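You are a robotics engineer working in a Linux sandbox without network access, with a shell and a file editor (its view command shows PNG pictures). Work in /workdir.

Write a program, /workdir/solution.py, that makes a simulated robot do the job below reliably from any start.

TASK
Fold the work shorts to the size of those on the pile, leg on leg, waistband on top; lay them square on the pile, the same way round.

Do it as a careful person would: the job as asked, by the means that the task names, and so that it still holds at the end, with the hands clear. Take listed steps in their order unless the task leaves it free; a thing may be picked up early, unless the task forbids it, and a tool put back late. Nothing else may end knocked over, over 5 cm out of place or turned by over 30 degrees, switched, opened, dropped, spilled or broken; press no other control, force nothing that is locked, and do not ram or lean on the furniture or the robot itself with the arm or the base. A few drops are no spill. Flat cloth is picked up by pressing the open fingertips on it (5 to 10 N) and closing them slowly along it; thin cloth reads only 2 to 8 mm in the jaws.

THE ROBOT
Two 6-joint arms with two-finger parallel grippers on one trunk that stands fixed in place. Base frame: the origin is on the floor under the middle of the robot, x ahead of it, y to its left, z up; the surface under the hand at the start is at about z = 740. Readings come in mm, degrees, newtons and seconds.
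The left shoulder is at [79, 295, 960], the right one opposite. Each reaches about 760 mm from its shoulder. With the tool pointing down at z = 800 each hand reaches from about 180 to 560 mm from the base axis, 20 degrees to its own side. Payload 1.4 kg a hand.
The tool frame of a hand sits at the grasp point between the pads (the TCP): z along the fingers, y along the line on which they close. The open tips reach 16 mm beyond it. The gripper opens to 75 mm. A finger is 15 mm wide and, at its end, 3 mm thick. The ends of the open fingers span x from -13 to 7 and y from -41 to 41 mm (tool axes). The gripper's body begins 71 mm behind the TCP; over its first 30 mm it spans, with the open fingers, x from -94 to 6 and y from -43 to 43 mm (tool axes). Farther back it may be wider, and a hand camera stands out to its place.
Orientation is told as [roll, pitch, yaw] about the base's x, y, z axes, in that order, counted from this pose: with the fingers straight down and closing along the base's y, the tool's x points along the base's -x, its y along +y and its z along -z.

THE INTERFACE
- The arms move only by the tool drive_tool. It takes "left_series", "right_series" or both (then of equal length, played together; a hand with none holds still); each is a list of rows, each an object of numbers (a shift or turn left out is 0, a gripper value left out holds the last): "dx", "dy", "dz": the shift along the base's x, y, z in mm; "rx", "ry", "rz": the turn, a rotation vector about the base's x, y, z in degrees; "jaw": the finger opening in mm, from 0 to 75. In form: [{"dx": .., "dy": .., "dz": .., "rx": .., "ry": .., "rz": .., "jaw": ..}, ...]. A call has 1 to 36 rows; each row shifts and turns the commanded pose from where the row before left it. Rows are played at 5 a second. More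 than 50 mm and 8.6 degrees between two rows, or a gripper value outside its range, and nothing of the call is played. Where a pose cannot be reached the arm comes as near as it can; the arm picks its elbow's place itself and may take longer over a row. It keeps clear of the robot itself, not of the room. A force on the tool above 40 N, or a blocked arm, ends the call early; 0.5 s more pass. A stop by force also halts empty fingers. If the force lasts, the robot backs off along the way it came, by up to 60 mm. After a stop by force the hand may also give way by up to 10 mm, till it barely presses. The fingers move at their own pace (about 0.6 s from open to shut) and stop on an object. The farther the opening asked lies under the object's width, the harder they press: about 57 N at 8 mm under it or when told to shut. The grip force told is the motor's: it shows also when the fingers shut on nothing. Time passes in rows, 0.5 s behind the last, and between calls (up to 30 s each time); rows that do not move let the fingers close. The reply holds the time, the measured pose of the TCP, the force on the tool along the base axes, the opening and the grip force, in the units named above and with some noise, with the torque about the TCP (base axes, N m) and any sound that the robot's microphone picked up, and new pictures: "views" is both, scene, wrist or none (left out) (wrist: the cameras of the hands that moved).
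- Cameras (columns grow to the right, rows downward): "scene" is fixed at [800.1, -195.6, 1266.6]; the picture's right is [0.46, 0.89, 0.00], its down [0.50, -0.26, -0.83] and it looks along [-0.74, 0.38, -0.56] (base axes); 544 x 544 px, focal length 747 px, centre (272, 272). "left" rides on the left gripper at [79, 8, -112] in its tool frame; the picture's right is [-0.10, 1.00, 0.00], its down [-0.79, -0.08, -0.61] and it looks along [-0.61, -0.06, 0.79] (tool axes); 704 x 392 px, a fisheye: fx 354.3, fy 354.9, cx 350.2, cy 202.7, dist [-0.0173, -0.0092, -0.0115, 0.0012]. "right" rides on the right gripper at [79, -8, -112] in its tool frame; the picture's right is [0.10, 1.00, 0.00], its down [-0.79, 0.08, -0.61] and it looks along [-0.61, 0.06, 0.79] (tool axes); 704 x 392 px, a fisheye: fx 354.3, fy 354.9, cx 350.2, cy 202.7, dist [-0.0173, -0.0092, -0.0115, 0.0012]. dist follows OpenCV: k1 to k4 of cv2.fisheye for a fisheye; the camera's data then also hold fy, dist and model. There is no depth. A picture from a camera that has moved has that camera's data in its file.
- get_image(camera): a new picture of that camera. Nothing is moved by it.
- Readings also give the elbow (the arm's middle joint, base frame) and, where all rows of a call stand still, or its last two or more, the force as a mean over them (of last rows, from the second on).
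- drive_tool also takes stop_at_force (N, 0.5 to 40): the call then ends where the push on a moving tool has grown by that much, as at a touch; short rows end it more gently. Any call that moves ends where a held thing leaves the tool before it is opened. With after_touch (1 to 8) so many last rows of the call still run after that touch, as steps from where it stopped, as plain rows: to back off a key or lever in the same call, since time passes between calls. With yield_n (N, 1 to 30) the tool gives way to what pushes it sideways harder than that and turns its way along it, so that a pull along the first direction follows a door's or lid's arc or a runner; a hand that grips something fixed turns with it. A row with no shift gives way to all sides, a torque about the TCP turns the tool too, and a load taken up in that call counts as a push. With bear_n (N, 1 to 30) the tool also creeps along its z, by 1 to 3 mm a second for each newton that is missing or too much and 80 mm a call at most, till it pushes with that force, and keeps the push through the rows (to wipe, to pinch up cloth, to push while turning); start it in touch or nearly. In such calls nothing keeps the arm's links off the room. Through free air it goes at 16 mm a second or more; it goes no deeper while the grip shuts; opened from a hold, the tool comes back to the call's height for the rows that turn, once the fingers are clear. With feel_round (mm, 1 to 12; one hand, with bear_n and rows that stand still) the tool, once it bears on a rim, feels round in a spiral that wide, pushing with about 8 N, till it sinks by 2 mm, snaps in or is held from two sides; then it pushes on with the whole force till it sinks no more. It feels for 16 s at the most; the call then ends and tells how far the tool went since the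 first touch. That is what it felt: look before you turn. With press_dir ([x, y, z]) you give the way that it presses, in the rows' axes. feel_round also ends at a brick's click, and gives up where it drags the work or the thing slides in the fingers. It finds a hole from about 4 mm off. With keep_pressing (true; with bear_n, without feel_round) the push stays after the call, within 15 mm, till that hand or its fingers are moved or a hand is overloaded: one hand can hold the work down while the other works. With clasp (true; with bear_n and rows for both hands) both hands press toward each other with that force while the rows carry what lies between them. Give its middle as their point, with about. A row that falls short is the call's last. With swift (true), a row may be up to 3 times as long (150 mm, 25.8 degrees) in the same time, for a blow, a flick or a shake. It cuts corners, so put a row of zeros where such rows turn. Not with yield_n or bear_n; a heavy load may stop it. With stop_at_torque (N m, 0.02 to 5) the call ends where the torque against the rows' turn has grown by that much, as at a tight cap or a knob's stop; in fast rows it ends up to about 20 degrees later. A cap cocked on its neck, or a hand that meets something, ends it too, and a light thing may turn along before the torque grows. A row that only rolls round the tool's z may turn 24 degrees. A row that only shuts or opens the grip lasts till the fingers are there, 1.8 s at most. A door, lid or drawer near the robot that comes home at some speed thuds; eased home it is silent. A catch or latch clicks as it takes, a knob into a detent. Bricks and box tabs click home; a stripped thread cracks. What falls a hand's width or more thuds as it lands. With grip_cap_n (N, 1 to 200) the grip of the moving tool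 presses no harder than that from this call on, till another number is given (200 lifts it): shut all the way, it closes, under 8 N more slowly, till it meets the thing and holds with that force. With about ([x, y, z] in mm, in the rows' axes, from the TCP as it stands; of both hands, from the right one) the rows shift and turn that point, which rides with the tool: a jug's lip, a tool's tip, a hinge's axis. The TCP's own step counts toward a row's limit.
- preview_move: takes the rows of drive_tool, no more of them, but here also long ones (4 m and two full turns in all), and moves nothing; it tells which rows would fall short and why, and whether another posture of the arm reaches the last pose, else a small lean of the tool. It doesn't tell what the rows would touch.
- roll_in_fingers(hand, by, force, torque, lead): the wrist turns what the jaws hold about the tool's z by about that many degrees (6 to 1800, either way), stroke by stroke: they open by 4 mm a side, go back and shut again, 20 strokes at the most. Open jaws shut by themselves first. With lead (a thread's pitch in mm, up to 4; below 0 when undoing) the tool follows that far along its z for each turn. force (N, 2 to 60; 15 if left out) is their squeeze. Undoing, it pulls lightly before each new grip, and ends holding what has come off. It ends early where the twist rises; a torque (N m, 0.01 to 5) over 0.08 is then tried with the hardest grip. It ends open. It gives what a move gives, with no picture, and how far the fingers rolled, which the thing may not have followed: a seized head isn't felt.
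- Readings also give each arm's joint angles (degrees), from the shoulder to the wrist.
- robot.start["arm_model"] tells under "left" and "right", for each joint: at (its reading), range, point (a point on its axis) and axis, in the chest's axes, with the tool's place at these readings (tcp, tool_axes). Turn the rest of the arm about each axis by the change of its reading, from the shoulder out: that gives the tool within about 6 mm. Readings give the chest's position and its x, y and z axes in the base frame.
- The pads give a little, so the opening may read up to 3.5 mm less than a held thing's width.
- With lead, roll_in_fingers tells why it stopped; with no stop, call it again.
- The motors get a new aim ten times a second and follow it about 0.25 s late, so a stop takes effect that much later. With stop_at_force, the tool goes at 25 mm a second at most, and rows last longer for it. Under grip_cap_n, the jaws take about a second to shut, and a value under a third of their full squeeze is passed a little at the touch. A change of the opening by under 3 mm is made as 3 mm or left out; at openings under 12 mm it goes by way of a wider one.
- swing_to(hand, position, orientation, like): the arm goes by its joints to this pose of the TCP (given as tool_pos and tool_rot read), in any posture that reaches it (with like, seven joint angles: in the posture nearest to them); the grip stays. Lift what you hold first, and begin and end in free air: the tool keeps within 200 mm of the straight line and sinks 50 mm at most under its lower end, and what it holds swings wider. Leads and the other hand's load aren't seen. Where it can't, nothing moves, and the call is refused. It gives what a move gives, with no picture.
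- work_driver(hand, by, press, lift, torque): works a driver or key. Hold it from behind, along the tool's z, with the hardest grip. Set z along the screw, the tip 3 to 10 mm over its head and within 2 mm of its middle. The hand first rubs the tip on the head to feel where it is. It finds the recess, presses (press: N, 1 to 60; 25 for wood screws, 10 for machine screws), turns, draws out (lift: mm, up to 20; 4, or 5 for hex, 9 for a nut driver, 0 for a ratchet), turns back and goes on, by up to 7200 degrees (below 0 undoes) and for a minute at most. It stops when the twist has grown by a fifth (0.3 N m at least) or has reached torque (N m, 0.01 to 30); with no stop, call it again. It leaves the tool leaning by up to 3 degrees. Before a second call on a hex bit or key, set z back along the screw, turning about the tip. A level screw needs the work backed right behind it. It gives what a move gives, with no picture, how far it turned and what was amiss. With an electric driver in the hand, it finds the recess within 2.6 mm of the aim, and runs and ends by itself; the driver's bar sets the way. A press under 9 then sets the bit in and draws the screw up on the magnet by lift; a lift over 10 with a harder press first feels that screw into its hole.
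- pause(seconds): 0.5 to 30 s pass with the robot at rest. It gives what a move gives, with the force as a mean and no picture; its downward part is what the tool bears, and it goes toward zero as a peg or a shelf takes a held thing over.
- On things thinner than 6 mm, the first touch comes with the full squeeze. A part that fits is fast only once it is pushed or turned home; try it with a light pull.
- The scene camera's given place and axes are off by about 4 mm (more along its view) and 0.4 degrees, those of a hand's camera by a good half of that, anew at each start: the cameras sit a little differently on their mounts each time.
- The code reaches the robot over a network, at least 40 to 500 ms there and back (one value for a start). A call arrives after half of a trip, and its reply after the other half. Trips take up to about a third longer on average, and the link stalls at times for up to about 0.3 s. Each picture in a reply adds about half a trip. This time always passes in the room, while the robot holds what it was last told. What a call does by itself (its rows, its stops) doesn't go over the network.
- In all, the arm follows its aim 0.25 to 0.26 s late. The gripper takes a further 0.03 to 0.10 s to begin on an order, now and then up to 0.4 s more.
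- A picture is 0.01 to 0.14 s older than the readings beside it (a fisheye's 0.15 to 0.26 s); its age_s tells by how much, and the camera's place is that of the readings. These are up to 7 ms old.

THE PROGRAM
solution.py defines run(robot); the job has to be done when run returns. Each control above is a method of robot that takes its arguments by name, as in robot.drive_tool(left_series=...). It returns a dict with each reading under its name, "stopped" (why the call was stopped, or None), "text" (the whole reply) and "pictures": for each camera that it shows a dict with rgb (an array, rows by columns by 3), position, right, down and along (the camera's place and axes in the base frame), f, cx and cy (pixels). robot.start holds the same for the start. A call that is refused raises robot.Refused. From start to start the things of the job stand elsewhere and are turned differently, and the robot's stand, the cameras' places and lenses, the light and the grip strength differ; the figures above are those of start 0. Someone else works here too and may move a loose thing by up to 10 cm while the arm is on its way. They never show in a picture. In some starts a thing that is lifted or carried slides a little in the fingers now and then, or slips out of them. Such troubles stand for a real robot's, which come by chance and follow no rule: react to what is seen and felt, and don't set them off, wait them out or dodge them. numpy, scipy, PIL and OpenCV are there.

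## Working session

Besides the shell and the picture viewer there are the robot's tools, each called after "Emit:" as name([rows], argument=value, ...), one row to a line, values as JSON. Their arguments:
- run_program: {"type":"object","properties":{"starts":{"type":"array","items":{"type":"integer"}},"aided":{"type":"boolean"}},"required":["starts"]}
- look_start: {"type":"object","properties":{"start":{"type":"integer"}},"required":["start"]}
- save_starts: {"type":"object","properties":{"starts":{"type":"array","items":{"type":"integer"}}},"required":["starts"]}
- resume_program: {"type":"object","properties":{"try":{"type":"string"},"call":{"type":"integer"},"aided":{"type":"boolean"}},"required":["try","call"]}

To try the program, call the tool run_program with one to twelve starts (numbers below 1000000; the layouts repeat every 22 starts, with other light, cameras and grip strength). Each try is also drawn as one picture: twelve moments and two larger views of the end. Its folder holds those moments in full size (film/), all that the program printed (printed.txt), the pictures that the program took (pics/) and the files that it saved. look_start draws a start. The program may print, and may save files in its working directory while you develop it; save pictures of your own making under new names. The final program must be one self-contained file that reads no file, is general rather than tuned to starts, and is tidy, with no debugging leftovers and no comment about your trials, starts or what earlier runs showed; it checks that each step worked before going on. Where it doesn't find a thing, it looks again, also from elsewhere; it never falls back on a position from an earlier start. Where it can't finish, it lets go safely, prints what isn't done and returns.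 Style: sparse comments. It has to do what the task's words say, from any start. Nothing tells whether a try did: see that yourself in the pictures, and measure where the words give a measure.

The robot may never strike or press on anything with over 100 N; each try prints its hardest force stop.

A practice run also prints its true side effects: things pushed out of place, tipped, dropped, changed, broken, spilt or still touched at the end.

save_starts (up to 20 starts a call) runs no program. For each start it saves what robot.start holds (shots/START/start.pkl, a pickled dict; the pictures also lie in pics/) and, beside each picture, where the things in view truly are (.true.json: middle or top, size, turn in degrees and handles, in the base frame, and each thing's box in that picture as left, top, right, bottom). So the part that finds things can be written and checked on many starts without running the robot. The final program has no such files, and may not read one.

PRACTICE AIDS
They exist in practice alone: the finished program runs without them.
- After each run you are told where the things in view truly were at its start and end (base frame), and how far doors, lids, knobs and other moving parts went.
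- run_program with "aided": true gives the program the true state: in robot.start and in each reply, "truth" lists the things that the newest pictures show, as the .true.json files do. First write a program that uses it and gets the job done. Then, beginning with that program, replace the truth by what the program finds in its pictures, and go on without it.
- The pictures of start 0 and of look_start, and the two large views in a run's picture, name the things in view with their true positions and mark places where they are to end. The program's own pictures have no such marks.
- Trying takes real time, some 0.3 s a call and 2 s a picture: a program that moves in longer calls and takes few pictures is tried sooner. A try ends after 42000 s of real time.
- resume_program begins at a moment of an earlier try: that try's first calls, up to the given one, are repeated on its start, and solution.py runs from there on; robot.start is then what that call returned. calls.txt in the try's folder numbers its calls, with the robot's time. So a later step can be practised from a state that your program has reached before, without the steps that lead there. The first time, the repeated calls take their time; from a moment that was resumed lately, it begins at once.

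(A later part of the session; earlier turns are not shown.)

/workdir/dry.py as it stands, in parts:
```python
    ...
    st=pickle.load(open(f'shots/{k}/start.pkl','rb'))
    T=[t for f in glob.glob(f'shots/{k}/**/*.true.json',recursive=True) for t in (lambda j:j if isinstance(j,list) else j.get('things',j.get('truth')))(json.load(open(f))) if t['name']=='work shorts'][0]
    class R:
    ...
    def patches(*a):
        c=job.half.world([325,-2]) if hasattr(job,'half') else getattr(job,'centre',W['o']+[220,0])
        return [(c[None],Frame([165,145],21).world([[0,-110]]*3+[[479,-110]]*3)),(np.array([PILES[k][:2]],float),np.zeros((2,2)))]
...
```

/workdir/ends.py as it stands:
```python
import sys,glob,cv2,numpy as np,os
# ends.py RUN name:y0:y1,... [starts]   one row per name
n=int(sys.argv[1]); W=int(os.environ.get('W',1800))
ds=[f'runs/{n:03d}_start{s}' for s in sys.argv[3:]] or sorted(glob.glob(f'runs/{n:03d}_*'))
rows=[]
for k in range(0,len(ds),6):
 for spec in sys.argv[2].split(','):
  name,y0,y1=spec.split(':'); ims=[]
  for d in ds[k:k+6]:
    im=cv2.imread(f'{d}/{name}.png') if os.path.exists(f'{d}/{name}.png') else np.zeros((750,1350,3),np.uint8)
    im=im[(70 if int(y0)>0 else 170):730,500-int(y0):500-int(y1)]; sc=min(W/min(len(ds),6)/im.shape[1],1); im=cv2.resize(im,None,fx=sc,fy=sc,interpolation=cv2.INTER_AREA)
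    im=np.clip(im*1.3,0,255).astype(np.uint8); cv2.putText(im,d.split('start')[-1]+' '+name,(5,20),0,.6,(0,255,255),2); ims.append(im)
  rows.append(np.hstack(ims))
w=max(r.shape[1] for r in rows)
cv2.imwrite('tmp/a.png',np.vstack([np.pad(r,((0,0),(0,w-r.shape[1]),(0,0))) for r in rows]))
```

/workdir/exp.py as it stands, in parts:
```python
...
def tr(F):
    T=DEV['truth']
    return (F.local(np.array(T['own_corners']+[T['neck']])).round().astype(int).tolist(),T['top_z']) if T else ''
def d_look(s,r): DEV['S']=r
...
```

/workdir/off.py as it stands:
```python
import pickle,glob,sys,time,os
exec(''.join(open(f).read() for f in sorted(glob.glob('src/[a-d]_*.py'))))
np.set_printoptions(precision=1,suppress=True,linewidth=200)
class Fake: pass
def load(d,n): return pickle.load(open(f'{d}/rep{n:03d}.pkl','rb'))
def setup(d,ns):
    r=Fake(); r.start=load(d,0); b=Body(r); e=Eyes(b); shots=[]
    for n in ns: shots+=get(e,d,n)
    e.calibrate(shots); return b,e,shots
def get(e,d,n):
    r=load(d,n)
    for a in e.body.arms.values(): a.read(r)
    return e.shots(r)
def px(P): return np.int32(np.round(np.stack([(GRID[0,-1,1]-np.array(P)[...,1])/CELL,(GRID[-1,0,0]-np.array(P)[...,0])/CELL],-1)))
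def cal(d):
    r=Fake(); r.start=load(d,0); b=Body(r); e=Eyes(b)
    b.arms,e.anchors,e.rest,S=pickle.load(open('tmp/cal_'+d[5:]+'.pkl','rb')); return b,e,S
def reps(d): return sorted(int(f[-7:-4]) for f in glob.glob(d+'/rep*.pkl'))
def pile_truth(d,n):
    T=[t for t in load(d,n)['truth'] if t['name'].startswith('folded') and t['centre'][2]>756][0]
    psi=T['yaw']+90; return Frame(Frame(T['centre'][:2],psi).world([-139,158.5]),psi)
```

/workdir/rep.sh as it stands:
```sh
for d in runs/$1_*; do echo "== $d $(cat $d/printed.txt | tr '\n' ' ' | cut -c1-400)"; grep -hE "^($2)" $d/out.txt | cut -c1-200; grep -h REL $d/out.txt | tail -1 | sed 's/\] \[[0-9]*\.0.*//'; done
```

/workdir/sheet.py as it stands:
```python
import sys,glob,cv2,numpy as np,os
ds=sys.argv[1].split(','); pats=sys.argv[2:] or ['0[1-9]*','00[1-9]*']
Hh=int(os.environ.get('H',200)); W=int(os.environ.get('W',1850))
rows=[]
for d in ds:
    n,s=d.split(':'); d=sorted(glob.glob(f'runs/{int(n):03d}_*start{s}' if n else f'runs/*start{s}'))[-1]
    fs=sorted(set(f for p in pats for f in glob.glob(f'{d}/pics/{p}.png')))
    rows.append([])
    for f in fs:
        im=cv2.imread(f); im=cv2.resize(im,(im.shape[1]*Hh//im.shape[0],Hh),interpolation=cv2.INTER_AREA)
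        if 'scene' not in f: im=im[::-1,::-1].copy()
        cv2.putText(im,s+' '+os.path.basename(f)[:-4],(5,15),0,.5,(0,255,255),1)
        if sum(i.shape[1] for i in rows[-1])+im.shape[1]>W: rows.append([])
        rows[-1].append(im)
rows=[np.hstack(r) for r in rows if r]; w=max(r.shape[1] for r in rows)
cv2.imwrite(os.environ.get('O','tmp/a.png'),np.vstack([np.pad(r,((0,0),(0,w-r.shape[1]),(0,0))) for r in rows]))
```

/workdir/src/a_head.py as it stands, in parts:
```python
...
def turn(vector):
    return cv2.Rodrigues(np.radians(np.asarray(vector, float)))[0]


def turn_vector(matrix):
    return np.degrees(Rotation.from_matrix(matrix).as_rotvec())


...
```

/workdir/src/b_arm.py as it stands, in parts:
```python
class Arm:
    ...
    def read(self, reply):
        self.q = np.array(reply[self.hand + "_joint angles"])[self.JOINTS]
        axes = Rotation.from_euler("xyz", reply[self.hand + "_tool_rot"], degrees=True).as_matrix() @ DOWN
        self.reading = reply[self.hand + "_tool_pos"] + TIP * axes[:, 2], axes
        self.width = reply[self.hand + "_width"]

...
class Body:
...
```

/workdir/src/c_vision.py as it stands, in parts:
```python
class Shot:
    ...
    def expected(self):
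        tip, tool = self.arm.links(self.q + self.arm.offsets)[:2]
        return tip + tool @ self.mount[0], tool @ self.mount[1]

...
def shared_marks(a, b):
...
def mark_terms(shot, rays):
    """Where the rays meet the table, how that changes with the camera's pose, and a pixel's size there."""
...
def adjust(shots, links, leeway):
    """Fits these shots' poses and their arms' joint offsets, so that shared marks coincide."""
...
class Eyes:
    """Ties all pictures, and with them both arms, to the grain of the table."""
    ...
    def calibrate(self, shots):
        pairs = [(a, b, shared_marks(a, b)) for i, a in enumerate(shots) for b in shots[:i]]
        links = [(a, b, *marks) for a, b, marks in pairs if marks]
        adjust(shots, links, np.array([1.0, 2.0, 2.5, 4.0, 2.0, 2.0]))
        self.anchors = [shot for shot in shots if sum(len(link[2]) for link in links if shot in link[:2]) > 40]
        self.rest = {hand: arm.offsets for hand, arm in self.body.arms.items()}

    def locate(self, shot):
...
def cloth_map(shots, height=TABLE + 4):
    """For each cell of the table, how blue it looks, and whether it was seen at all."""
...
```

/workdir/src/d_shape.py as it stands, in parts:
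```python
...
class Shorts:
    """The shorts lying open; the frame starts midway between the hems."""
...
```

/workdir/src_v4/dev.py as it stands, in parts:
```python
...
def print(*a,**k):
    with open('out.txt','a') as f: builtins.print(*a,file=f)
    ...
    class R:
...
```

```bash
cd /workdir && sh rep.sh 021 'HALF|PILE|OUT|MOVED T|Not|Once' | cut -c1-170; grep -l '!!' runs/021*/out.txt; grep -h stopped runs/021*/out.txt | cut -c1-200;  python3 ends.py 21 end:-240:-790
```

```text
== runs/021_start132 
HALF [159.7 136.7] 21.7 0.98 ([[-13, -290], [5, -312], [476, -178], [465, -175], [465, 9]], 766.0)
PILE [ 337.6 -436.5] -10.7 L 271 h 761 0.98 0.97 ([331.0, -448.0, 764.0], -9.0)
OUT [ 1.2  7.6  4.6 -5.1] draw 0 slew 14 off [0. 0.]
REL [[212, -299], [177, -315], [281, -188], [266, -180], [275, 1]] 804.0 C [[10, -284], [212, -299], [275, 1], [23, 4]
== runs/021_start133 
HALF [153.  141.9] 20.9 1.0 ([[10, -309], [-1, -312], [474, -185], [436, -121], [466, 2]], 763.0)
PILE [ 468.6 -590.3] 8.0 L 275 h 761 0.97 1.0 ([465.0, -594.0, 764.0], 9.0)
OUT [ 6.4 -2.5  2.5 -3.8] draw 180 slew 32 off [122.8 131.6]
REL [[197, -304], [189, -310], [268, -192], [267, -181], [273, 1]] 804.0 C [[16, 4], [-4, -266], [197, -304], [273, 1]
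== runs/021_start135 
HALF [163.3 144.4] 20.6 1.0 ([[4, -306], [9, -318], [484, -182], [471, -183], [470, 1]], 766.0)
PILE [ 443.1 -534.8] -6.7 L 273 h 759 0.98 1.0 ([446.0, -542.0, 764.0], -5.0)
OUT [  3.7   3.8  12.6 -15.1] draw 60 slew 42 off [40.9 43.9]
REL [[218, -295], [202, -298], [277, -170], [273, -172], [267, 10]] 806.0 C [[8, -276], [218, -295], [267, 10], [15, 0]
== runs/021_start137 
HALF [164.7 139.1] 22.3 1.0 ([[17, -305], [12, -308], [485, -183], [484, -175], [475, 4]], 769.0)
PILE [ 358.6 -530.1] 12.6 L 274 h 763 0.98 1.0 ([372.0, -531.0, 764.0], 14.0)
OUT [ 1.7  8.6 10.1 -0.8] draw 90 slew 4 off [61.4 65.8]
REL [[195, -316], [187, -309], [278, -180], [282, -179], [280, 4]] 803.0 C [[22, -1], [15, -279], [195, -316], [280, 4]
== runs/021_start141 
HALF [157.6 148.5] 19.3 1.0 ([[3, -306], [15, -322], [487, -179], [474, -191], [472, -3]], 765.0)
PILE [ 435.  -598.4] -4.3 L 275 h 763 0.98 1.0 ([437.0, -601.0, 764.0], -3.0)
OUT [10.8  1.7 18.3 -9.8] draw 120 slew 42 off [ 63.6 104.8]
REL [[231, -280], [193, -306], [274, -158], [268, -164], [249, 21]] 798.0 C [[-3, -6], [9, -278], [231, -280], [249, 22]
== runs/021_start142 
HALF [159.1 141.6] 20.8 0.94 ([[-8, -283], [11, -314], [486, -186], [473, -183], [477, 3]], 765.0)
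PILE [ 422.2 -542.3] -13.4 L 273 h 762 0.93 1.0 ([422.0, -550.0, 764.0], -12.0)
OUT [ 7.4 -2.7 11.8 -9.4] draw 0 slew 48 off [0. 0.]
REL [[218, -280], [165, -311], [270, -179], [253, -171], [270, 11]] 805.0 C [[-3, -263], [218, -280], [270, 11], [20, 5]
== runs/021_start144 
Once more: the fingers missed some of the cloth.
HALF [177.5 145.4] 21.7 0.94 ([[28, -315], [39, -324], [502, -169], [495, -167], [476, 15]], 772.0)
PILE [ 320.5 -459.8] -7.1 L 277 h 763 0.99 0.97 ([361.0, -455.0, 764.0], -4.0)
OUT [9.2 1.6 0.6 7.5] draw 60 slew 10 off [40.9 43.9]
REL [[196, -324], [166, -334], [274, -191], [270, -189], [263, -9]] 801.0 C [[-3, -298], [196, -324], [269, -13], [19, -14]
== runs/021_start146 
HALF [166.3 145.3] 21.0 1.0 ([[1, -307], [10, -316], [472, -183], [470, -186], [464, -6]], 769.0)
PILE [ 425.9 -527.6] 0.2 L 276 h 760 0.96 0.97 ([426.0, -531.0, 764.0], 2.0)
OUT [ 6.9 -3.5  1.4  0.2] draw 0 slew 30 off [0. 0.]
REL [[196, -315], [183, -304], [266, -189], [269, -192], [274, -12]] 806.0 C [[23, -2], [-3, -263], [196, -315], [274, -6]
== runs/021_start147 
HALF [160.9 144.3] 20.0 1.0 ([[4, -306], [12, -320], [483, -178], [471, -184], [468, -2]], 767.0)
PILE [ 317.1 -530. ] -7.5 L 276 h 760 0.95 1.0 ([315.0, -536.0, 764.0], -6.0)
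OUT [16.6 -8.1 -0.1  5.8] draw 60 slew 24 off [40.9 43.9]
REL [[196, -313], [170, -325], [264, -194], [256, -196], [260, -16]] 804.0 C [[-1, -302], [196, -313], [260, -16], [5, -21]
== runs/021_start148 
HALF [160.5 141.2] 20.4 1.0 ([[5, -309], [3, -317], [479, -189], [463, -177], [465, -3]], 766.0)
PILE [ 320.7 -514.9] 2.8 L 276 h 761 0.91 0.97 ([318.0, -520.0, 764.0], 4.0)
OUT [ 8.9 -0.3  0.9  2.4] draw 90 slew 8 off [61.4 65.8]
REL [[197, -305], [172, -326], [273, -195], [270, -173], [270, -10]] 808.0 C [[18, -4], [-1, -288], [197, -305], [270, -9]
== runs/021_start149 
HALF [161.8 141.5] 21.8 1.0 ([[-3, -305], [0, -312], [475, -179], [464, -176], [459, 5]], 764.0)
PILE [ 416.8 -502.9] -3.7 L 273 h 760 0.99 0.97 ([411.0, -508.0, 764.0], -2.0)
OUT [15.6  2.9 10.3 -0.1] draw 0 slew 30 off [0. 0.]
REL [[177, -316], [144, -331], [272, -183], [272, -176], [277, 3]] 801.0 C [[-10, -268], [177, -316], [277, 3], [25, 8]
== runs/021_start150 
HALF [157.4 149.3] 18.9 0.94 ([[-2, -293], [19, -324], [490, -183], [470, -198], [477, -11]], 767.0)
PILE [ 376.7 -573. ] -1.8 L 277 h 763 0.98 1.0 ([374.0, -576.0, 764.0], -1.0)
OUT [13.4 -4.6  2.2  6.1] draw 60 slew 30 off [37.3 47.3]
REL [[208, -303], [167, -327], [266, -180], [256, -183], [257, 0]] 806.0 C [[-5, -295], [208, -303], [257, 0], [10, -6]
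runs/021_start144/out.txt
#48 t 154.1 real 882 rows 5 gap 105 stopped in row 3 (right hand): the held thing left the tool; the commanded pose is now the measured one
#49 t 142.6 real 849 rows 5 gap 112 stopped in row 3 (right hand): the held thing left the tool; the commanded pose is now the measured one
```

View /workdir/tmp/a.png

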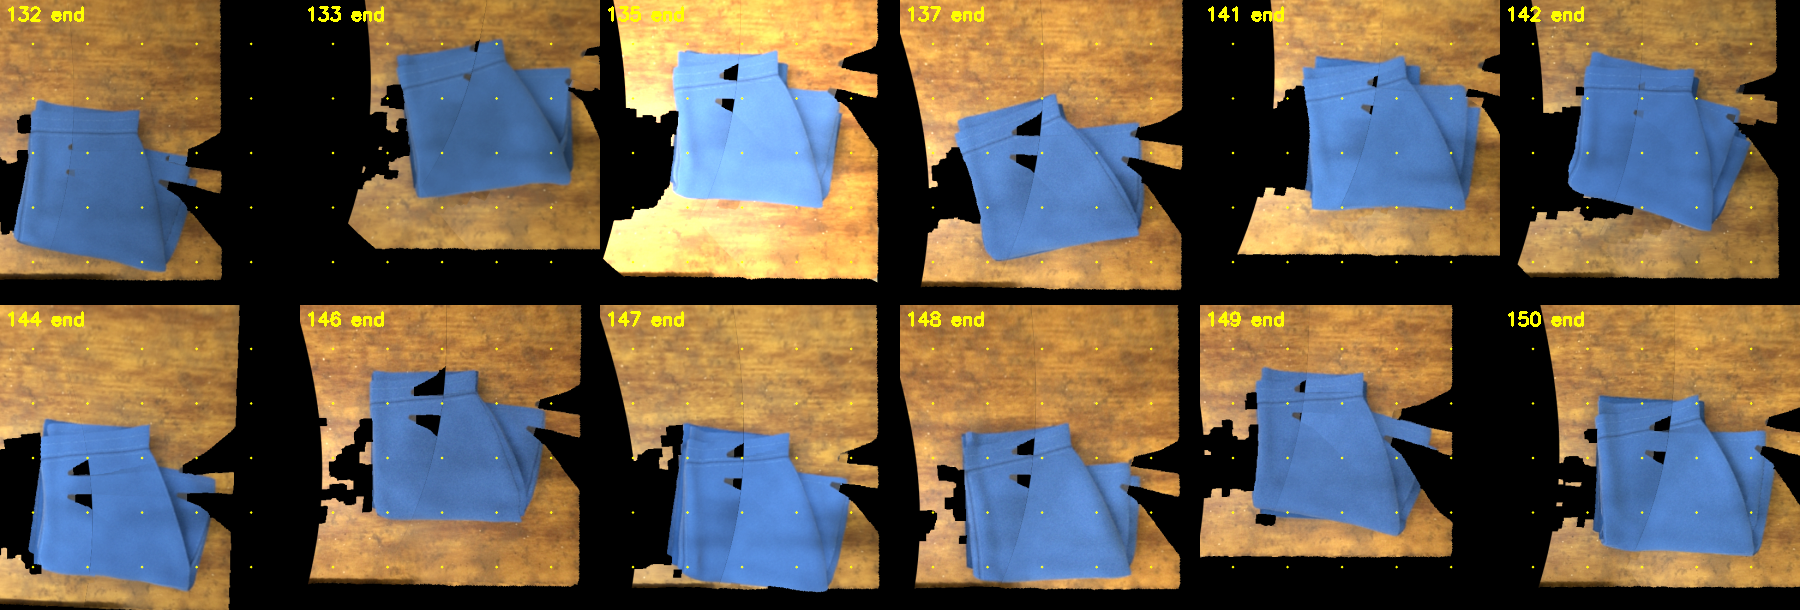

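```bash
cd /workdir && grep -E '^(OPEN|GRIP|Once|AWAY|MOVED)|!!' runs/021_start144/out.txt | cut -c1-230; grep -B3 -A1 '!!' runs/021_start144/out.txt | cut -c1-200 | head -30; cat > t30.py <<'E'
exec(open('off.py').read())
for d in sys.argv[1:]:
    b,e,S=setup(d,range(4)); print(d,len(e.anchors),e.rest)
    print(np.array([[len((shared_marks(a,c) or [[]])[0]) if i>j else 0 for j,c in enumerate(S)] for i,a in enumerate(S)]),[len(s.rays) for s in S],[s.arm.hand[0] if s.arm else 's' for s in S])
    for n in reps(d)[4:]:
        for s in get(e,d,n):
            if s.arm:
                k=sum(len((shared_marks(s,o) or [[]])[0]) for o in e.anchors); e.locate(s); print(n,s.arm.hand[0],k,s.arm.offsets-e.rest[s.arm.hand],s.place-s.expected()[0])
E
python3 t30.py runs/021_start144; H=200 python3 sheet.py 21:144 '00[0-3]*'
```

```text
OPEN [169.4  80. ] -2.4 len 482 crotch 182.9 gap [ 0.7 54.3] wall -704.0 ([[7, 318], [34, -316], [508, -177], [491, 216], [500, 21]], 758.0)
AWAY 1125 [0. 2. 8.]
GRIP {'right': ([360.0, 67.0, 740.0], [-2.0, -0.0, 0.0], 7.3)}
OPEN [167.5  74.1] -2.1 len 479 crotch 28.3 gap [0. 0.] wall -704.0 ([[7, 283], [28, -279], [494, -174], [474, 213], [499, 24]], 773.0)
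AWAY 1491 [0.  2.  2.8]
    !! right hand out of reach, approached as far as the arm can: row 1 (row 1: the arm would meet the robot's body; short by 6.0 mm and 1.0 degrees)
GRIP {'right': ([225.0, 68.0, 743.0], [-2.0, -12.0, 0.0], 2.4)}
    !! right hand out of reach, approached as far as the arm can: row 3 (row 3: the arm would meet the robot's body; short by 4.0 mm and 0.0 degrees)
    !! right hand out of reach, approached as far as the arm can: row 1 (row 1: the arm would meet the robot's body; short by 9.0 mm and 1.0 degrees)
Once more: the fingers missed some of the cloth.
OPEN [159.   90.1] -4.1 len 488 crotch 12.7 gap [0. 0.] wall -704.0 ([[0, 266], [20, -264], [506, -174], [477, 214], [506, 25]], 772.0)
AWAY 1338 [0. 2. 4.]
    !! right hand out of reach, approached as far as the arm can: row 3 (row 3: the arm would meet the robot's body; short by 9.0 mm and 1.0 degrees)
    !! right hand out of reach, approached as far as the arm can: row 1 (row 1: the arm would meet the robot's body; short by 13.0 mm and 2.0 degrees)
GRIP {'right': ([214.0, 82.0, 743.0], [-4.0, -15.0, 0.0], 3.6)}
GRIP {'left': ([603.0, 52.0, 743.0], [-4.0, 30.0, 0.0], 6.2)}
    !! right hand out of reach, approached as far as the arm can: row 12 (row 12: the arm would meet the robot's body; short by 4.0 mm and 0.0 degrees)
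AWAY 875 [ 4.5 11.3 19.7]
GRIP {'left': ([406.0, 198.0, 746.0], [-68.0, 46.0, 0.0], 5.7), 'right': ([456.0, -8.0, 740.0], [-68.0, -0.0, 0.0], 8.3)}
MOVED False
   T [[185, 357, 744], [185, -206, 744], [655, -117, 745], [649, 270, 750]] neck [667  80 742] top 773.0 open 0.94
#22 t 62.3 real 241 rows 3 gap 164 
    r [226.5  70.5 741.5] err[-2.7 -1.7 -0.5][-0.1  0.3 -0.1] F[0.8, 1.7, 3.4] w70.6 g0.3
    !! right hand out of reach, approached as far as the arm can: row 1 (row 1: the arm would meet the robot's body; short by 6.0 mm and 1.0 degrees)
   T [[185, 357, 745], [184, -204, 744], [655, -117, 745], [649, 270, 750]] neck [667  80 742] top 773.0 open 0.94
--
GRIP {'right': ([225.0, 68.0, 743.0], [-2.0, -12.0, 0.0], 2.4)}
#25 t 68.3 real 322 rows 4 gap 168 
    r [221.3  61.6 742.4] err[-3.4 -7.2 -0.2][-1.5  0.6 -0. ] F[1.1, -0.9, 6.9] w2.4 g51.1
    !! right hand out of reach, approached as far as the arm can: row 3 (row 3: the arm would meet the robot's body; short by 4.0 mm and 0.0 degrees)
   T [[180, 353, 743], [160, -175, 742], [651, -119, 745], [649, 270, 750]] neck [667  79 742] top 776.0 open 0.94
#26 t 69.2 real 330 rows 3 gap 168 
    r [221.3  61.6 742.4] err[0. 0. 0.][0. 0. 0.] F[0.4, -0.5, 6.1] w2.4 g51.0
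    !! right hand out of reach, approached as far as the arm can: row 1 (row 1: the arm would meet the robot's body; short by 9.0 mm and 1.0 degrees)
   T [[180, 353, 743], [160, -175, 742], [651, -119, 745], [649, 270, 750]] neck [667  79 742] top 776.0 open 0.94
--
   T [[178, 355, 742], [160, -175, 742], [651, -119, 745], [650, 270, 750]] neck [666  79 742] top 772.0 open 0.94
#36 t 101.5 real 483 rows 3 gap 150 
    r [214.   82.6 740.9] err[-6.6 -3.4 -1. ][-0.9  0.7  0.2] F[0.3, -1.1, 5.0] w71.8 g0.0
    !! right hand out of reach, approached as far as the arm can: row 3 (row 3: the arm would meet the robot's body; short by 9.0 mm and 1.0 degrees)
   T [[178, 355, 742], [160, -175, 742], [651, -119, 745], [650, 270, 750]] neck [666  79 742] top 772.0 open 0.95
#37 t 102.3 real 489 rows 3 gap 151 
    r [214.9  82.2 740.8] err[ 0.9 -0.4 -0.1][-0.1 -0.1 -0.1] F[1.1, -0.5, 4.8] w71.8 g0.1
    !! right hand out of reach, approached as far as the arm can: row 1 (row 1: the arm would meet the robot's body; short by 13.0 mm and 2.0 degrees)
   T [[178, 355, 742], [160, -175, 742], [651, -119, 745], [650, 270, 750]] neck [666  79 742] top 772.0 open 0.95
--
#51 t 136.0 real 847 rows 12 gap 96 
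    l [585.5 278.8 759.8] err[-7.2 -1.4 -0.1][0.1 1.9 0.1] F[-0.7, -0.9, 2.4] w5.0 g51.0
    r [248.3  98.8 753.2] err[  3.7 -11.5  -6.8][-1.9 -1.  -0.1] F[-2.9, -8.5, 2.7] w3.6 g44.8
    !! right hand out of reach, approached as far as the arm can: row 12 (row 12: the arm would meet the robot's body; short by 4.0 mm and 0.0 degrees)
runs/021_start144 8 {'left': array([ 1.6, -0.8,  0.8,  1.4, -0.1, -2.6]), 'right': array([-2.3, -0.1,  2.2,  8.3, -1.9, -0.9])}
[[ 0  0  0  0  0  0  0  0  0  0]
 [ 0  0  0  0  0  0  0  0  0  0]
 [ 0 28  0  0  0  0  0  0  0  0]
 [ 0 40 33  0  0  0  0  0  0  0]
 [ 0 21 37 32  0  0  0  0  0  0]
 [ 0  0  0  0  0  0  0  0  0  0]
 [ 0 28 22 36 23  0  0  0  0  0]
 [ 0 30 38 26 23  0 15  0  0  0]
 [ 0 25 29 36 25  0 21 15  0  0]
 [ 0 25 35 37 32  0 11 24 38  0]] [186, 1157, 1500, 1500, 1500, 0, 1075, 1500, 781, 1220] ['s', 'r', 'l', 'r', 'l', 's', 'r', 'l', 'r', 'l']
5 r 240 [ 0.6 -0.2  1.1  0.6 -0.2 -0.2] [-5.4 -3.7 -0.2]
15 r 273 [ 0.6 -0.8  1.2  0.7  0.2  1.9] [-11.5  -0.5  -4.7]
15 l 243 [-0.  -0.1 -0.2 -0.7 -0.6 -0.3] [-0.5  0.6 -1.2]
16 r 269 [-0.9  0.6 -0.2 -0.1 -0.7 -0.1] [ 4.4 -1.3  0.3]
16 l 241 [-0.1 -0.2 -0.2  0.3 -0.2  0.7] [-0.4 -0.8  1.2]
18 r 176 [-0.8  0.9 -0.2  0.2  0.1 -1.3] [ 5.5  0.7 -0.8]
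30 r 278 [ 0.4 -1.   0.7  0.5 -0.2  0.5] [-7.  -1.2 -2. ]
30 l 264 [-0.  -0.1  0.  -0.2 -0.2 -0.3] [-0.7  0.5 -0.7]
31 r 274 [-0.8  0.6 -0.2 -0.2 -0.7 -0.1] [ 4.1 -1.6 -0.2]
31 l 237 [-0.  -0.1 -0.1  0.3 -0.1  0.6] [-0.5 -1.   0.8]
33 r 109 [-0.8  0.7 -0.  -0.1  0.1 -1.5] [ 4.8 -0.4 -1.1]
41 l 185 [ 0.5  0.2  0.5 -0.4 -0.4 -0.8] [-3.2  1.4 -1.2]
55 r 270 [ 0.7 -0.6  1.2  0.5 -0.6  0.9] [-9.1 -1.  -3.7]
55 l 255 [-0.1  0.2 -0.1 -1.  -0.5  0.5] [-0.2 -0.  -1.8]
56 r 234 [-1.   0.5 -0.4 -0.4 -0.9  0.1] [ 4.2 -1.3 -0.1]
56 l 223 [-0.2 -0.1 -0.2  0.3 -0.1  0.8] [-0.2 -0.5  1. ]
57 r 281 [ 0.8  0.8 -0.9 -0.6  0.7 -1.4] [ 4.4 -0.8  0.4]
58 r 199 [ 0.7  0.4 -0.6 -0.4 -0.1  0.5] [4.6 0.4 0.6]
60 r 171 [ 0.3 -0.4  1.1  0.7 -0.2 -0.6] [-4.5 -2.5  0.7]
60 l 0 [0. 0. 0. 0. 0. 0.] [0. 0. 0.]
67 r 266 [ 0.6 -0.4  0.9  0.6 -0.1 -0.5] [-4.7 -1.2 -1.9]
67 l 180 [-0.1 -0.1  0.2  0.2 -0.3 -0.2] [-0.6  1.1  0. ]
81 r 265 [ 0.4  0.7 -1.1 -0.5  0.1 -0.6] [ 4.2 -1.7  0.9]
82 r 214 [ 0.5  0.4 -0.6 -0.5 -0.1  0.3] [ 3.6 -0.2  0.4]
```

View /workdir/tmp/a.png

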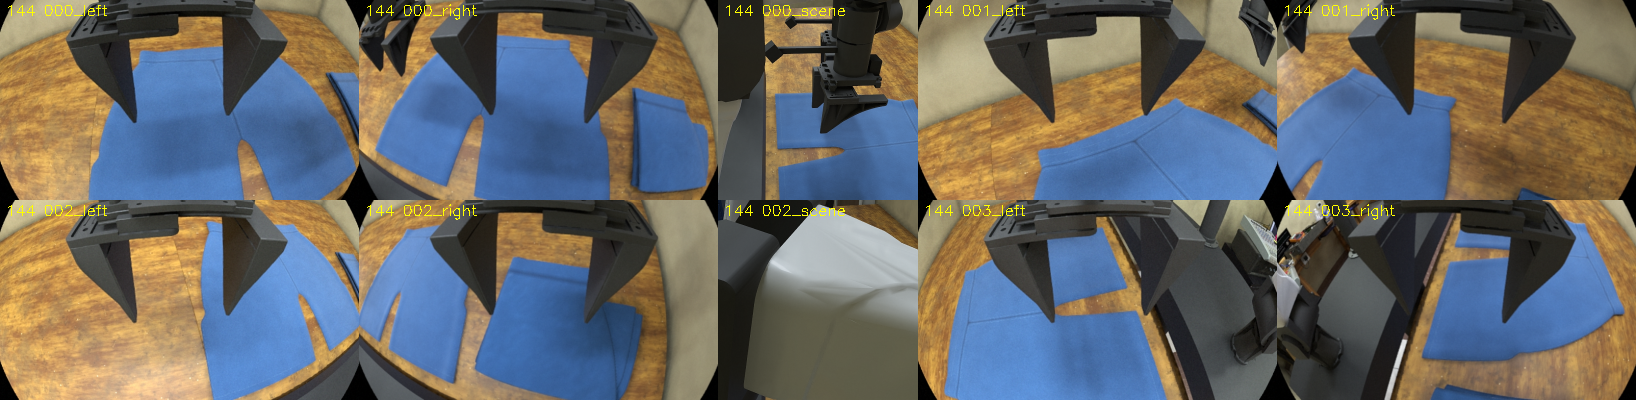

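```bash
cd /workdir && cat > t31.py <<'E'
exec(open('off.py').read())
# cache all shots with marks and links
for d in sys.argv[1:]:
    r=Fake(); r.start=load(d,0); b=Body(r); e=Eyes(b); S=[]
    for n in reps(d):
        for s in get(e,d,n):
            s.n=n; S.append(s)
            if n>3: del s.rgb,s.cloth,s.wood,s.bare,s.hue; s.lens={k:v for k,v in s.lens.items() if k!='rgb'}
    T=r.start['truth']+[t for n in reps(d)[1:4] for t in load(d,n)['truth']]
    pickle.dump((b.arms,S,T),open('tmp/all_'+d[5:]+'.pkl','wb'))
E
(python3 t31.py runs/021_* & python3 t31.py runs/020_*; wait); cat > t32.py <<'E'
exec(open('off.py').read())
arms,S,T=pickle.load(open('tmp/all_021_start144.pkl','rb'))
shots=[s for s in S if s.n<4]
pairs = [(a, b, shared_marks(a, b)) for i, a in enumerate(shots) for b in shots[:i]]
links = [(a, b, *marks) for a, b, marks in pairs if marks]
adjust(shots, links, np.array([1.0, 2.0, 2.5, 4.0, 2.0, 2.0]))
print({h:a.offsets for h,a in arms.items()})
for s in shots:
    if s.arm: p,R=s.expected(); print(s.n,s.arm.hand[0],s.place-p,(s.place-p)@R,turn_vector(s.axes@R.T),turn_vector(R.T@s.axes),s.q)
for a,b,ra,rb in links:
    m=mark_terms(a,ra)[0]-mark_terms(b,rb)[0]; print(shots.index(a),shots.index(b),len(ra),np.median(np.linalg.norm(m,axis=1)).round(1),end=' | ')
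E
python3 t32.py
```

```text
{'left': array([ 1.6, -0.8,  0.8,  1.4, -0.1, -2.6]), 'right': array([-2.3, -0.1,  2.2,  8.3, -1.9, -0.9])}
0 r [ 7.8 -3.1 -1.3] [-3.8  5.6  5.2] [0.2 0.1 1. ] [ 0.1  0.7 -0.7] [44.8 17.5 77.9 79.7 89.6 43.7]
0 l [-2.   0.5  0.5] [ 0.2 -1.4 -1.6] [ 0.2 -0.4 -0.4] [-0.4 -0.   0.5] [17.3 14.8 94.2 70.8 90.6 16.9]
1 r [-13.6   2.5   3.1] [  7.7  -5.6 -10.5] [-0.3  1.  -0.7] [ 1.  -0.5  0.6] [11.5 34.9 65.  60.3 87.5 -6.9]
1 l [-3.1 -2.  -0.3] [-3.3 -1.1 -1.4] [0.1 0.5 0. ] [ 0.5 -0.  -0.1] [11.8 34.8 65.  60.1 87.3 -7.5]
2 r [ 2.2  0.3 -1.3] [-0.2  1.5  2.1] [-0.2 -0.7  0.2] [-0.7 -0.1 -0.4] [-24.9  17.9  87.4  79.3  93.9 -29.4]
2 l [ 2.7  3.7 -1.9] [4.3 0.6 2.3] [-0.4 -0.8 -0. ] [-0.9 -0.2 -0.1] [-25.3  17.2  88.4  81.9  93.9 -29.9]
3 r [ 7.  -2.  -0.7] [-6.7 -2.1 -2.3] [ 0.2 -0.2 -0.6] [-0.3 -0.5  0.3] [ 24.5   0.1 105.9  74.6  89.9 -70.1]
3 l [-0.9  0.1  1.6] [-1.   1.1 -1.2] [0.4 0.2 0.3] [ 0.4 -0.  -0.4] [ 24.9   0.1 105.9  74.4  90.  -70.1]
2 1 23 0.8 | 3 1 38 1.3 | 3 2 35 0.8 | 4 1 26 0.9 | 4 2 36 0.9 | 4 3 31 1.0 | 6 1 24 0.6 | 6 2 33 0.9 | 6 3 31 0.5 | 6 4 32 1.2 | 7 1 14 0.8 | 7 2 37 0.8 | 7 3 17 0.9 | 7 4 32 1.4 | 7 6 10 1.3 | 8 1 21 1.2 | 8 2 20 0.5 | 8 3 36 0.5 | 8 4 29 1.0 | 8 6 26 0.7 | 8 7 11 0.8 | 9 1 16 0.6 | 9 2 34 1.2 | 9 3 23 0.8 | 9 4 31 1.0 | 9 6 9 1.1 | 9 7 20 0.9 | 9 8 22 0.6 | 
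```

```bash
cd /workdir && cat > t33.py <<'E'
exec(open('off.py').read())
for name in sys.argv[1:]:
    arms,S,T=pickle.load(open(f'tmp/all_{name}.pkl','rb'))
    class B: pass
    b=B(); b.arms=arms; e=Eyes(b); e.calibrate([s for s in S if s.n<4])
    good=[s for s in e.anchors if s.arm]
    for s in S:
        if s.n>3 and s.arm and sum(len((shared_marks(s,o) or [[]])[0]) for o in e.anchors)>150: e.locate(s); good.append(s)
    sh=Shorts(*patches(*cloth_map([s for s in S if s.n<4]))[0]); t=[t for t in T if t['name']=='work shorts'][0]
    o=np.array([t['own_corners'][0][0],t['neck'][1]]); print(name,'map err',sh.frame.origin-o,round(sh.frame.yaw,1),round(sh.length))
    # bring to truth frame
    Rz=turn([0,0,-sh.frame.yaw])
    for h,a in arms.items():
        G=[s for s in good if s.arm is a]
        P=np.array([Rz@(s.place-np.r_[sh.frame.origin,0])+np.r_[o,0] for s in G]); A=[Rz@s.axes for s in G]
        def res(x,use):
            y=np.zeros(20); y[use]=x; out=[]
            for s,p,R in zip(G,P,A):
                tip,tool=a.links(s.q+y[:6])[:2]
                tool2=tool@turn(y[6:9])
                c=tip+tool2@(s.mount[0]+y[9:12])+y[12:15]
                out+=[(p-c)/3,2.5*turn_vector(R@(tool2@s.mount[1]@turn(y[15:18])).T)]
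            return np.r_[np.concatenate(out),x*0.05]
        for label,use in (('joints',range(6)),('+toolrot',range(9)),('+mountpos',[*range(6),9,10,11]),('+base',[*range(6),12,13,14]),('+camrot',[*range(6),15,16,17])):
            use=list(use); f=least_squares(res,np.zeros(len(use)),args=(use,)); r=f.fun[:-len(use)].reshape(-1,6)
            print(' ',h,label,len(G),f.x,'rms',(r[:,:3].std(0)*3),r[:,3:].std(0)/2.5,round(f.cost))
E
python3 t33.py 021_start144 021_start137 020_start110
```

```text
021_start144 map err [-20.6   0. ] -2.4 482
  left joints 12 [-0.4  1.6 -2.3  1.8 -0.3 -2.2] rms [2.1 1.6 2. ] [0.4 0.5 0.6] 39
  left +toolrot 12 [-0.5  1.7 -2.4  1.7 -0.1  0.8  0.3  0.   3.1] rms [2.  1.4 2.2] [0.4 0.5 0.6] 38
  left +mountpos 12 [-0.6  1.6 -1.8  1.4 -0.3 -2.4 -1.8 -1.4 -2. ] rms [1.7 1.8 1.9] [0.4 0.5 0.6] 37
  left +base 12 [-0.3  0.4  1.6 -0.8 -0.3 -2.1  5.6 -0.9 10.1] rms [1.3 0.7 1.3] [0.4 0.5 0.6] 33
  left +camrot 12 [-0.5  1.7 -2.4  1.8 -0.  -1.7 -0.2 -0.6  0.3] rms [2.1 1.4 2.3] [0.4 0.5 0.6] 38
  right joints 15 [-1.   6.7 -7.2 10.9 -2.  -1.9] rms [10.3 15.7  7.7] [0.4 0.7 1.2] 575
  right +toolrot 15 [-1.2  7.  -7.6 11.4 -2.   0.1 -0.  -0.5 -2.2] rms [ 9.8 15.4  8.1] [0.4 0.8 1.2] 567
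  right +mountpos 15 [ -1.4   8.5 -15.4  17.3  -2.   -2.4   5.4   2.2  25.5] rms [ 9.8 12.  10.8] [0.4 0.7 1.2] 500
  right +base 15 [  0.5   0.2  -6.1  16.4  -2.   -0.4  39.6  -4.7 -36.1] rms [6.3 3.1 2.8] [0.4 0.8 1.1] 153
  right +camrot 15 [-1.2  6.7 -7.1 10.9 -2.  -1.   0.   0.7 -0.9] rms [10.1 15.7  7.7] [0.4 0.7 1.2] 572
021_start137 map err [-9. -2.] -0.5 478
  left joints 9 [-1.5  1.2 -1.2  1.7 -3.2  1.4] rms [2.9 2.6 1.7] [0.3 0.5 0.4] 25
  left +toolrot 9 [-1.6  1.4 -1.4  1.7 -2.9  3.8  0.3 -0.1  2.5] rms [2.8 2.6 1.9] [0.2 0.5 0.4] 24
  left +mountpos 9 [-1.6  1.   0.2  0.5 -3.2  1.3 -2.1 -0.5 -5.1] rms [1.8 2.9 1.3] [0.3 0.5 0.4] 23
  left +base 9 [-1.  -0.1  2.2 -0.4 -3.1  1.9  7.2  2.   7.8] rms [2.2 1.1 0.8] [0.3 0.5 0.4] 18
  left +camrot 9 [-1.6  1.4 -1.3  1.7 -2.8  1.8 -0.4 -0.5  0.2] rms [2.8 2.6 1.8] [0.2 0.5 0.4] 23
  right joints 13 [-0.1  1.7 -1.4  1.3 -0.1  0.2] rms [3.1 4.4 3. ] [0.4 0.7 0.7] 80
  right +toolrot 13 [-0.5  1.5 -1.1  1.1 -0.2  4.4  0.2  0.2 -4.6] rms [2.3 4.  2.9] [0.5 0.6 0.6] 71
  right +mountpos 13 [-0.3  1.  -1.8  2.4 -0.1 -0.  -4.6  2.8  5.8] rms [1.6 3.8 2.2] [0.4 0.7 0.7] 65
  right +base 13 [-0.3  0.1  0.9  0.7 -0.1  0.1  7.4  3.2  0.2] rms [2.9 3.7 1.9] [0.4 0.7 0.7] 65
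  right +camrot 13 [-0.5  1.7 -1.4  1.3 -0.2  1.5  0.1  0.9 -1.4] rms [2.5 4.2 3.1] [0.4 0.6 0.6] 73
020_start110 map err [11.3 -0. ] -0.6 475
  left joints 10 [ 0.  -3.7  5.1 -5.6 -1.5 -1. ] rms [2.7 4.3 6.2] [0.5 0.8 0.8] 95
  left +toolrot 10 [-0.1 -3.3  4.5 -5.2 -1.8 -0.3 -0.4 -0.2  0.8] rms [2.7 4.6 5.8] [0.5 0.7 0.9] 93
  left +mountpos 10 [ -0.3  -2.9   6.2  -7.6  -1.6  -1.3   0.4  -3.2 -10.3] rms [2.3 4.9 5.3] [0.5 0.7 0.8] 87
  left +base 10 [ -1.   -0.3   2.5  -6.6  -1.8  -1.9 -18.4  -4.3   7.4] rms [2.4 1.9 1.2] [0.4 0.7 0.8] 53
  left +camrot 10 [-0.2 -3.3  4.6 -5.2 -1.8 -0.4 -0.1 -0.2  0.9] rms [2.7 4.5 5.9] [0.5 0.7 0.9] 93
  right joints 16 [ 0.4 -2.1  3.1 -3.2 -0.9  1.1] rms [2.6 4.3 3.5] [0.6 0.9 0.9] 140
  right +toolrot 16 [ 0.2 -2.2  3.1 -3.1 -0.9  3.5 -0.1 -0.1 -2.6] rms [2.3 4.3 3.5] [0.5 0.9 0.9] 138
  right +mountpos 16 [  0.1  -1.7   6.8  -7.4  -0.9   0.8   1.6   3.6 -19.5] rms [2.  3.2 3.2] [0.6 0.8 0.9] 121
  right +base 16 [ 0.  -0.7  1.  -2.7 -1.   0.8 -8.4  0.2  0.1] rms [3.  3.5 2.2] [0.6 0.8 0.9] 119
  right +camrot 16 [ 0.2 -2.2  3.2 -3.2 -0.9  1.8 -0.2  0.6 -0.7] rms [2.3 4.2 3.5] [0.5 0.9 0.9] 137
```

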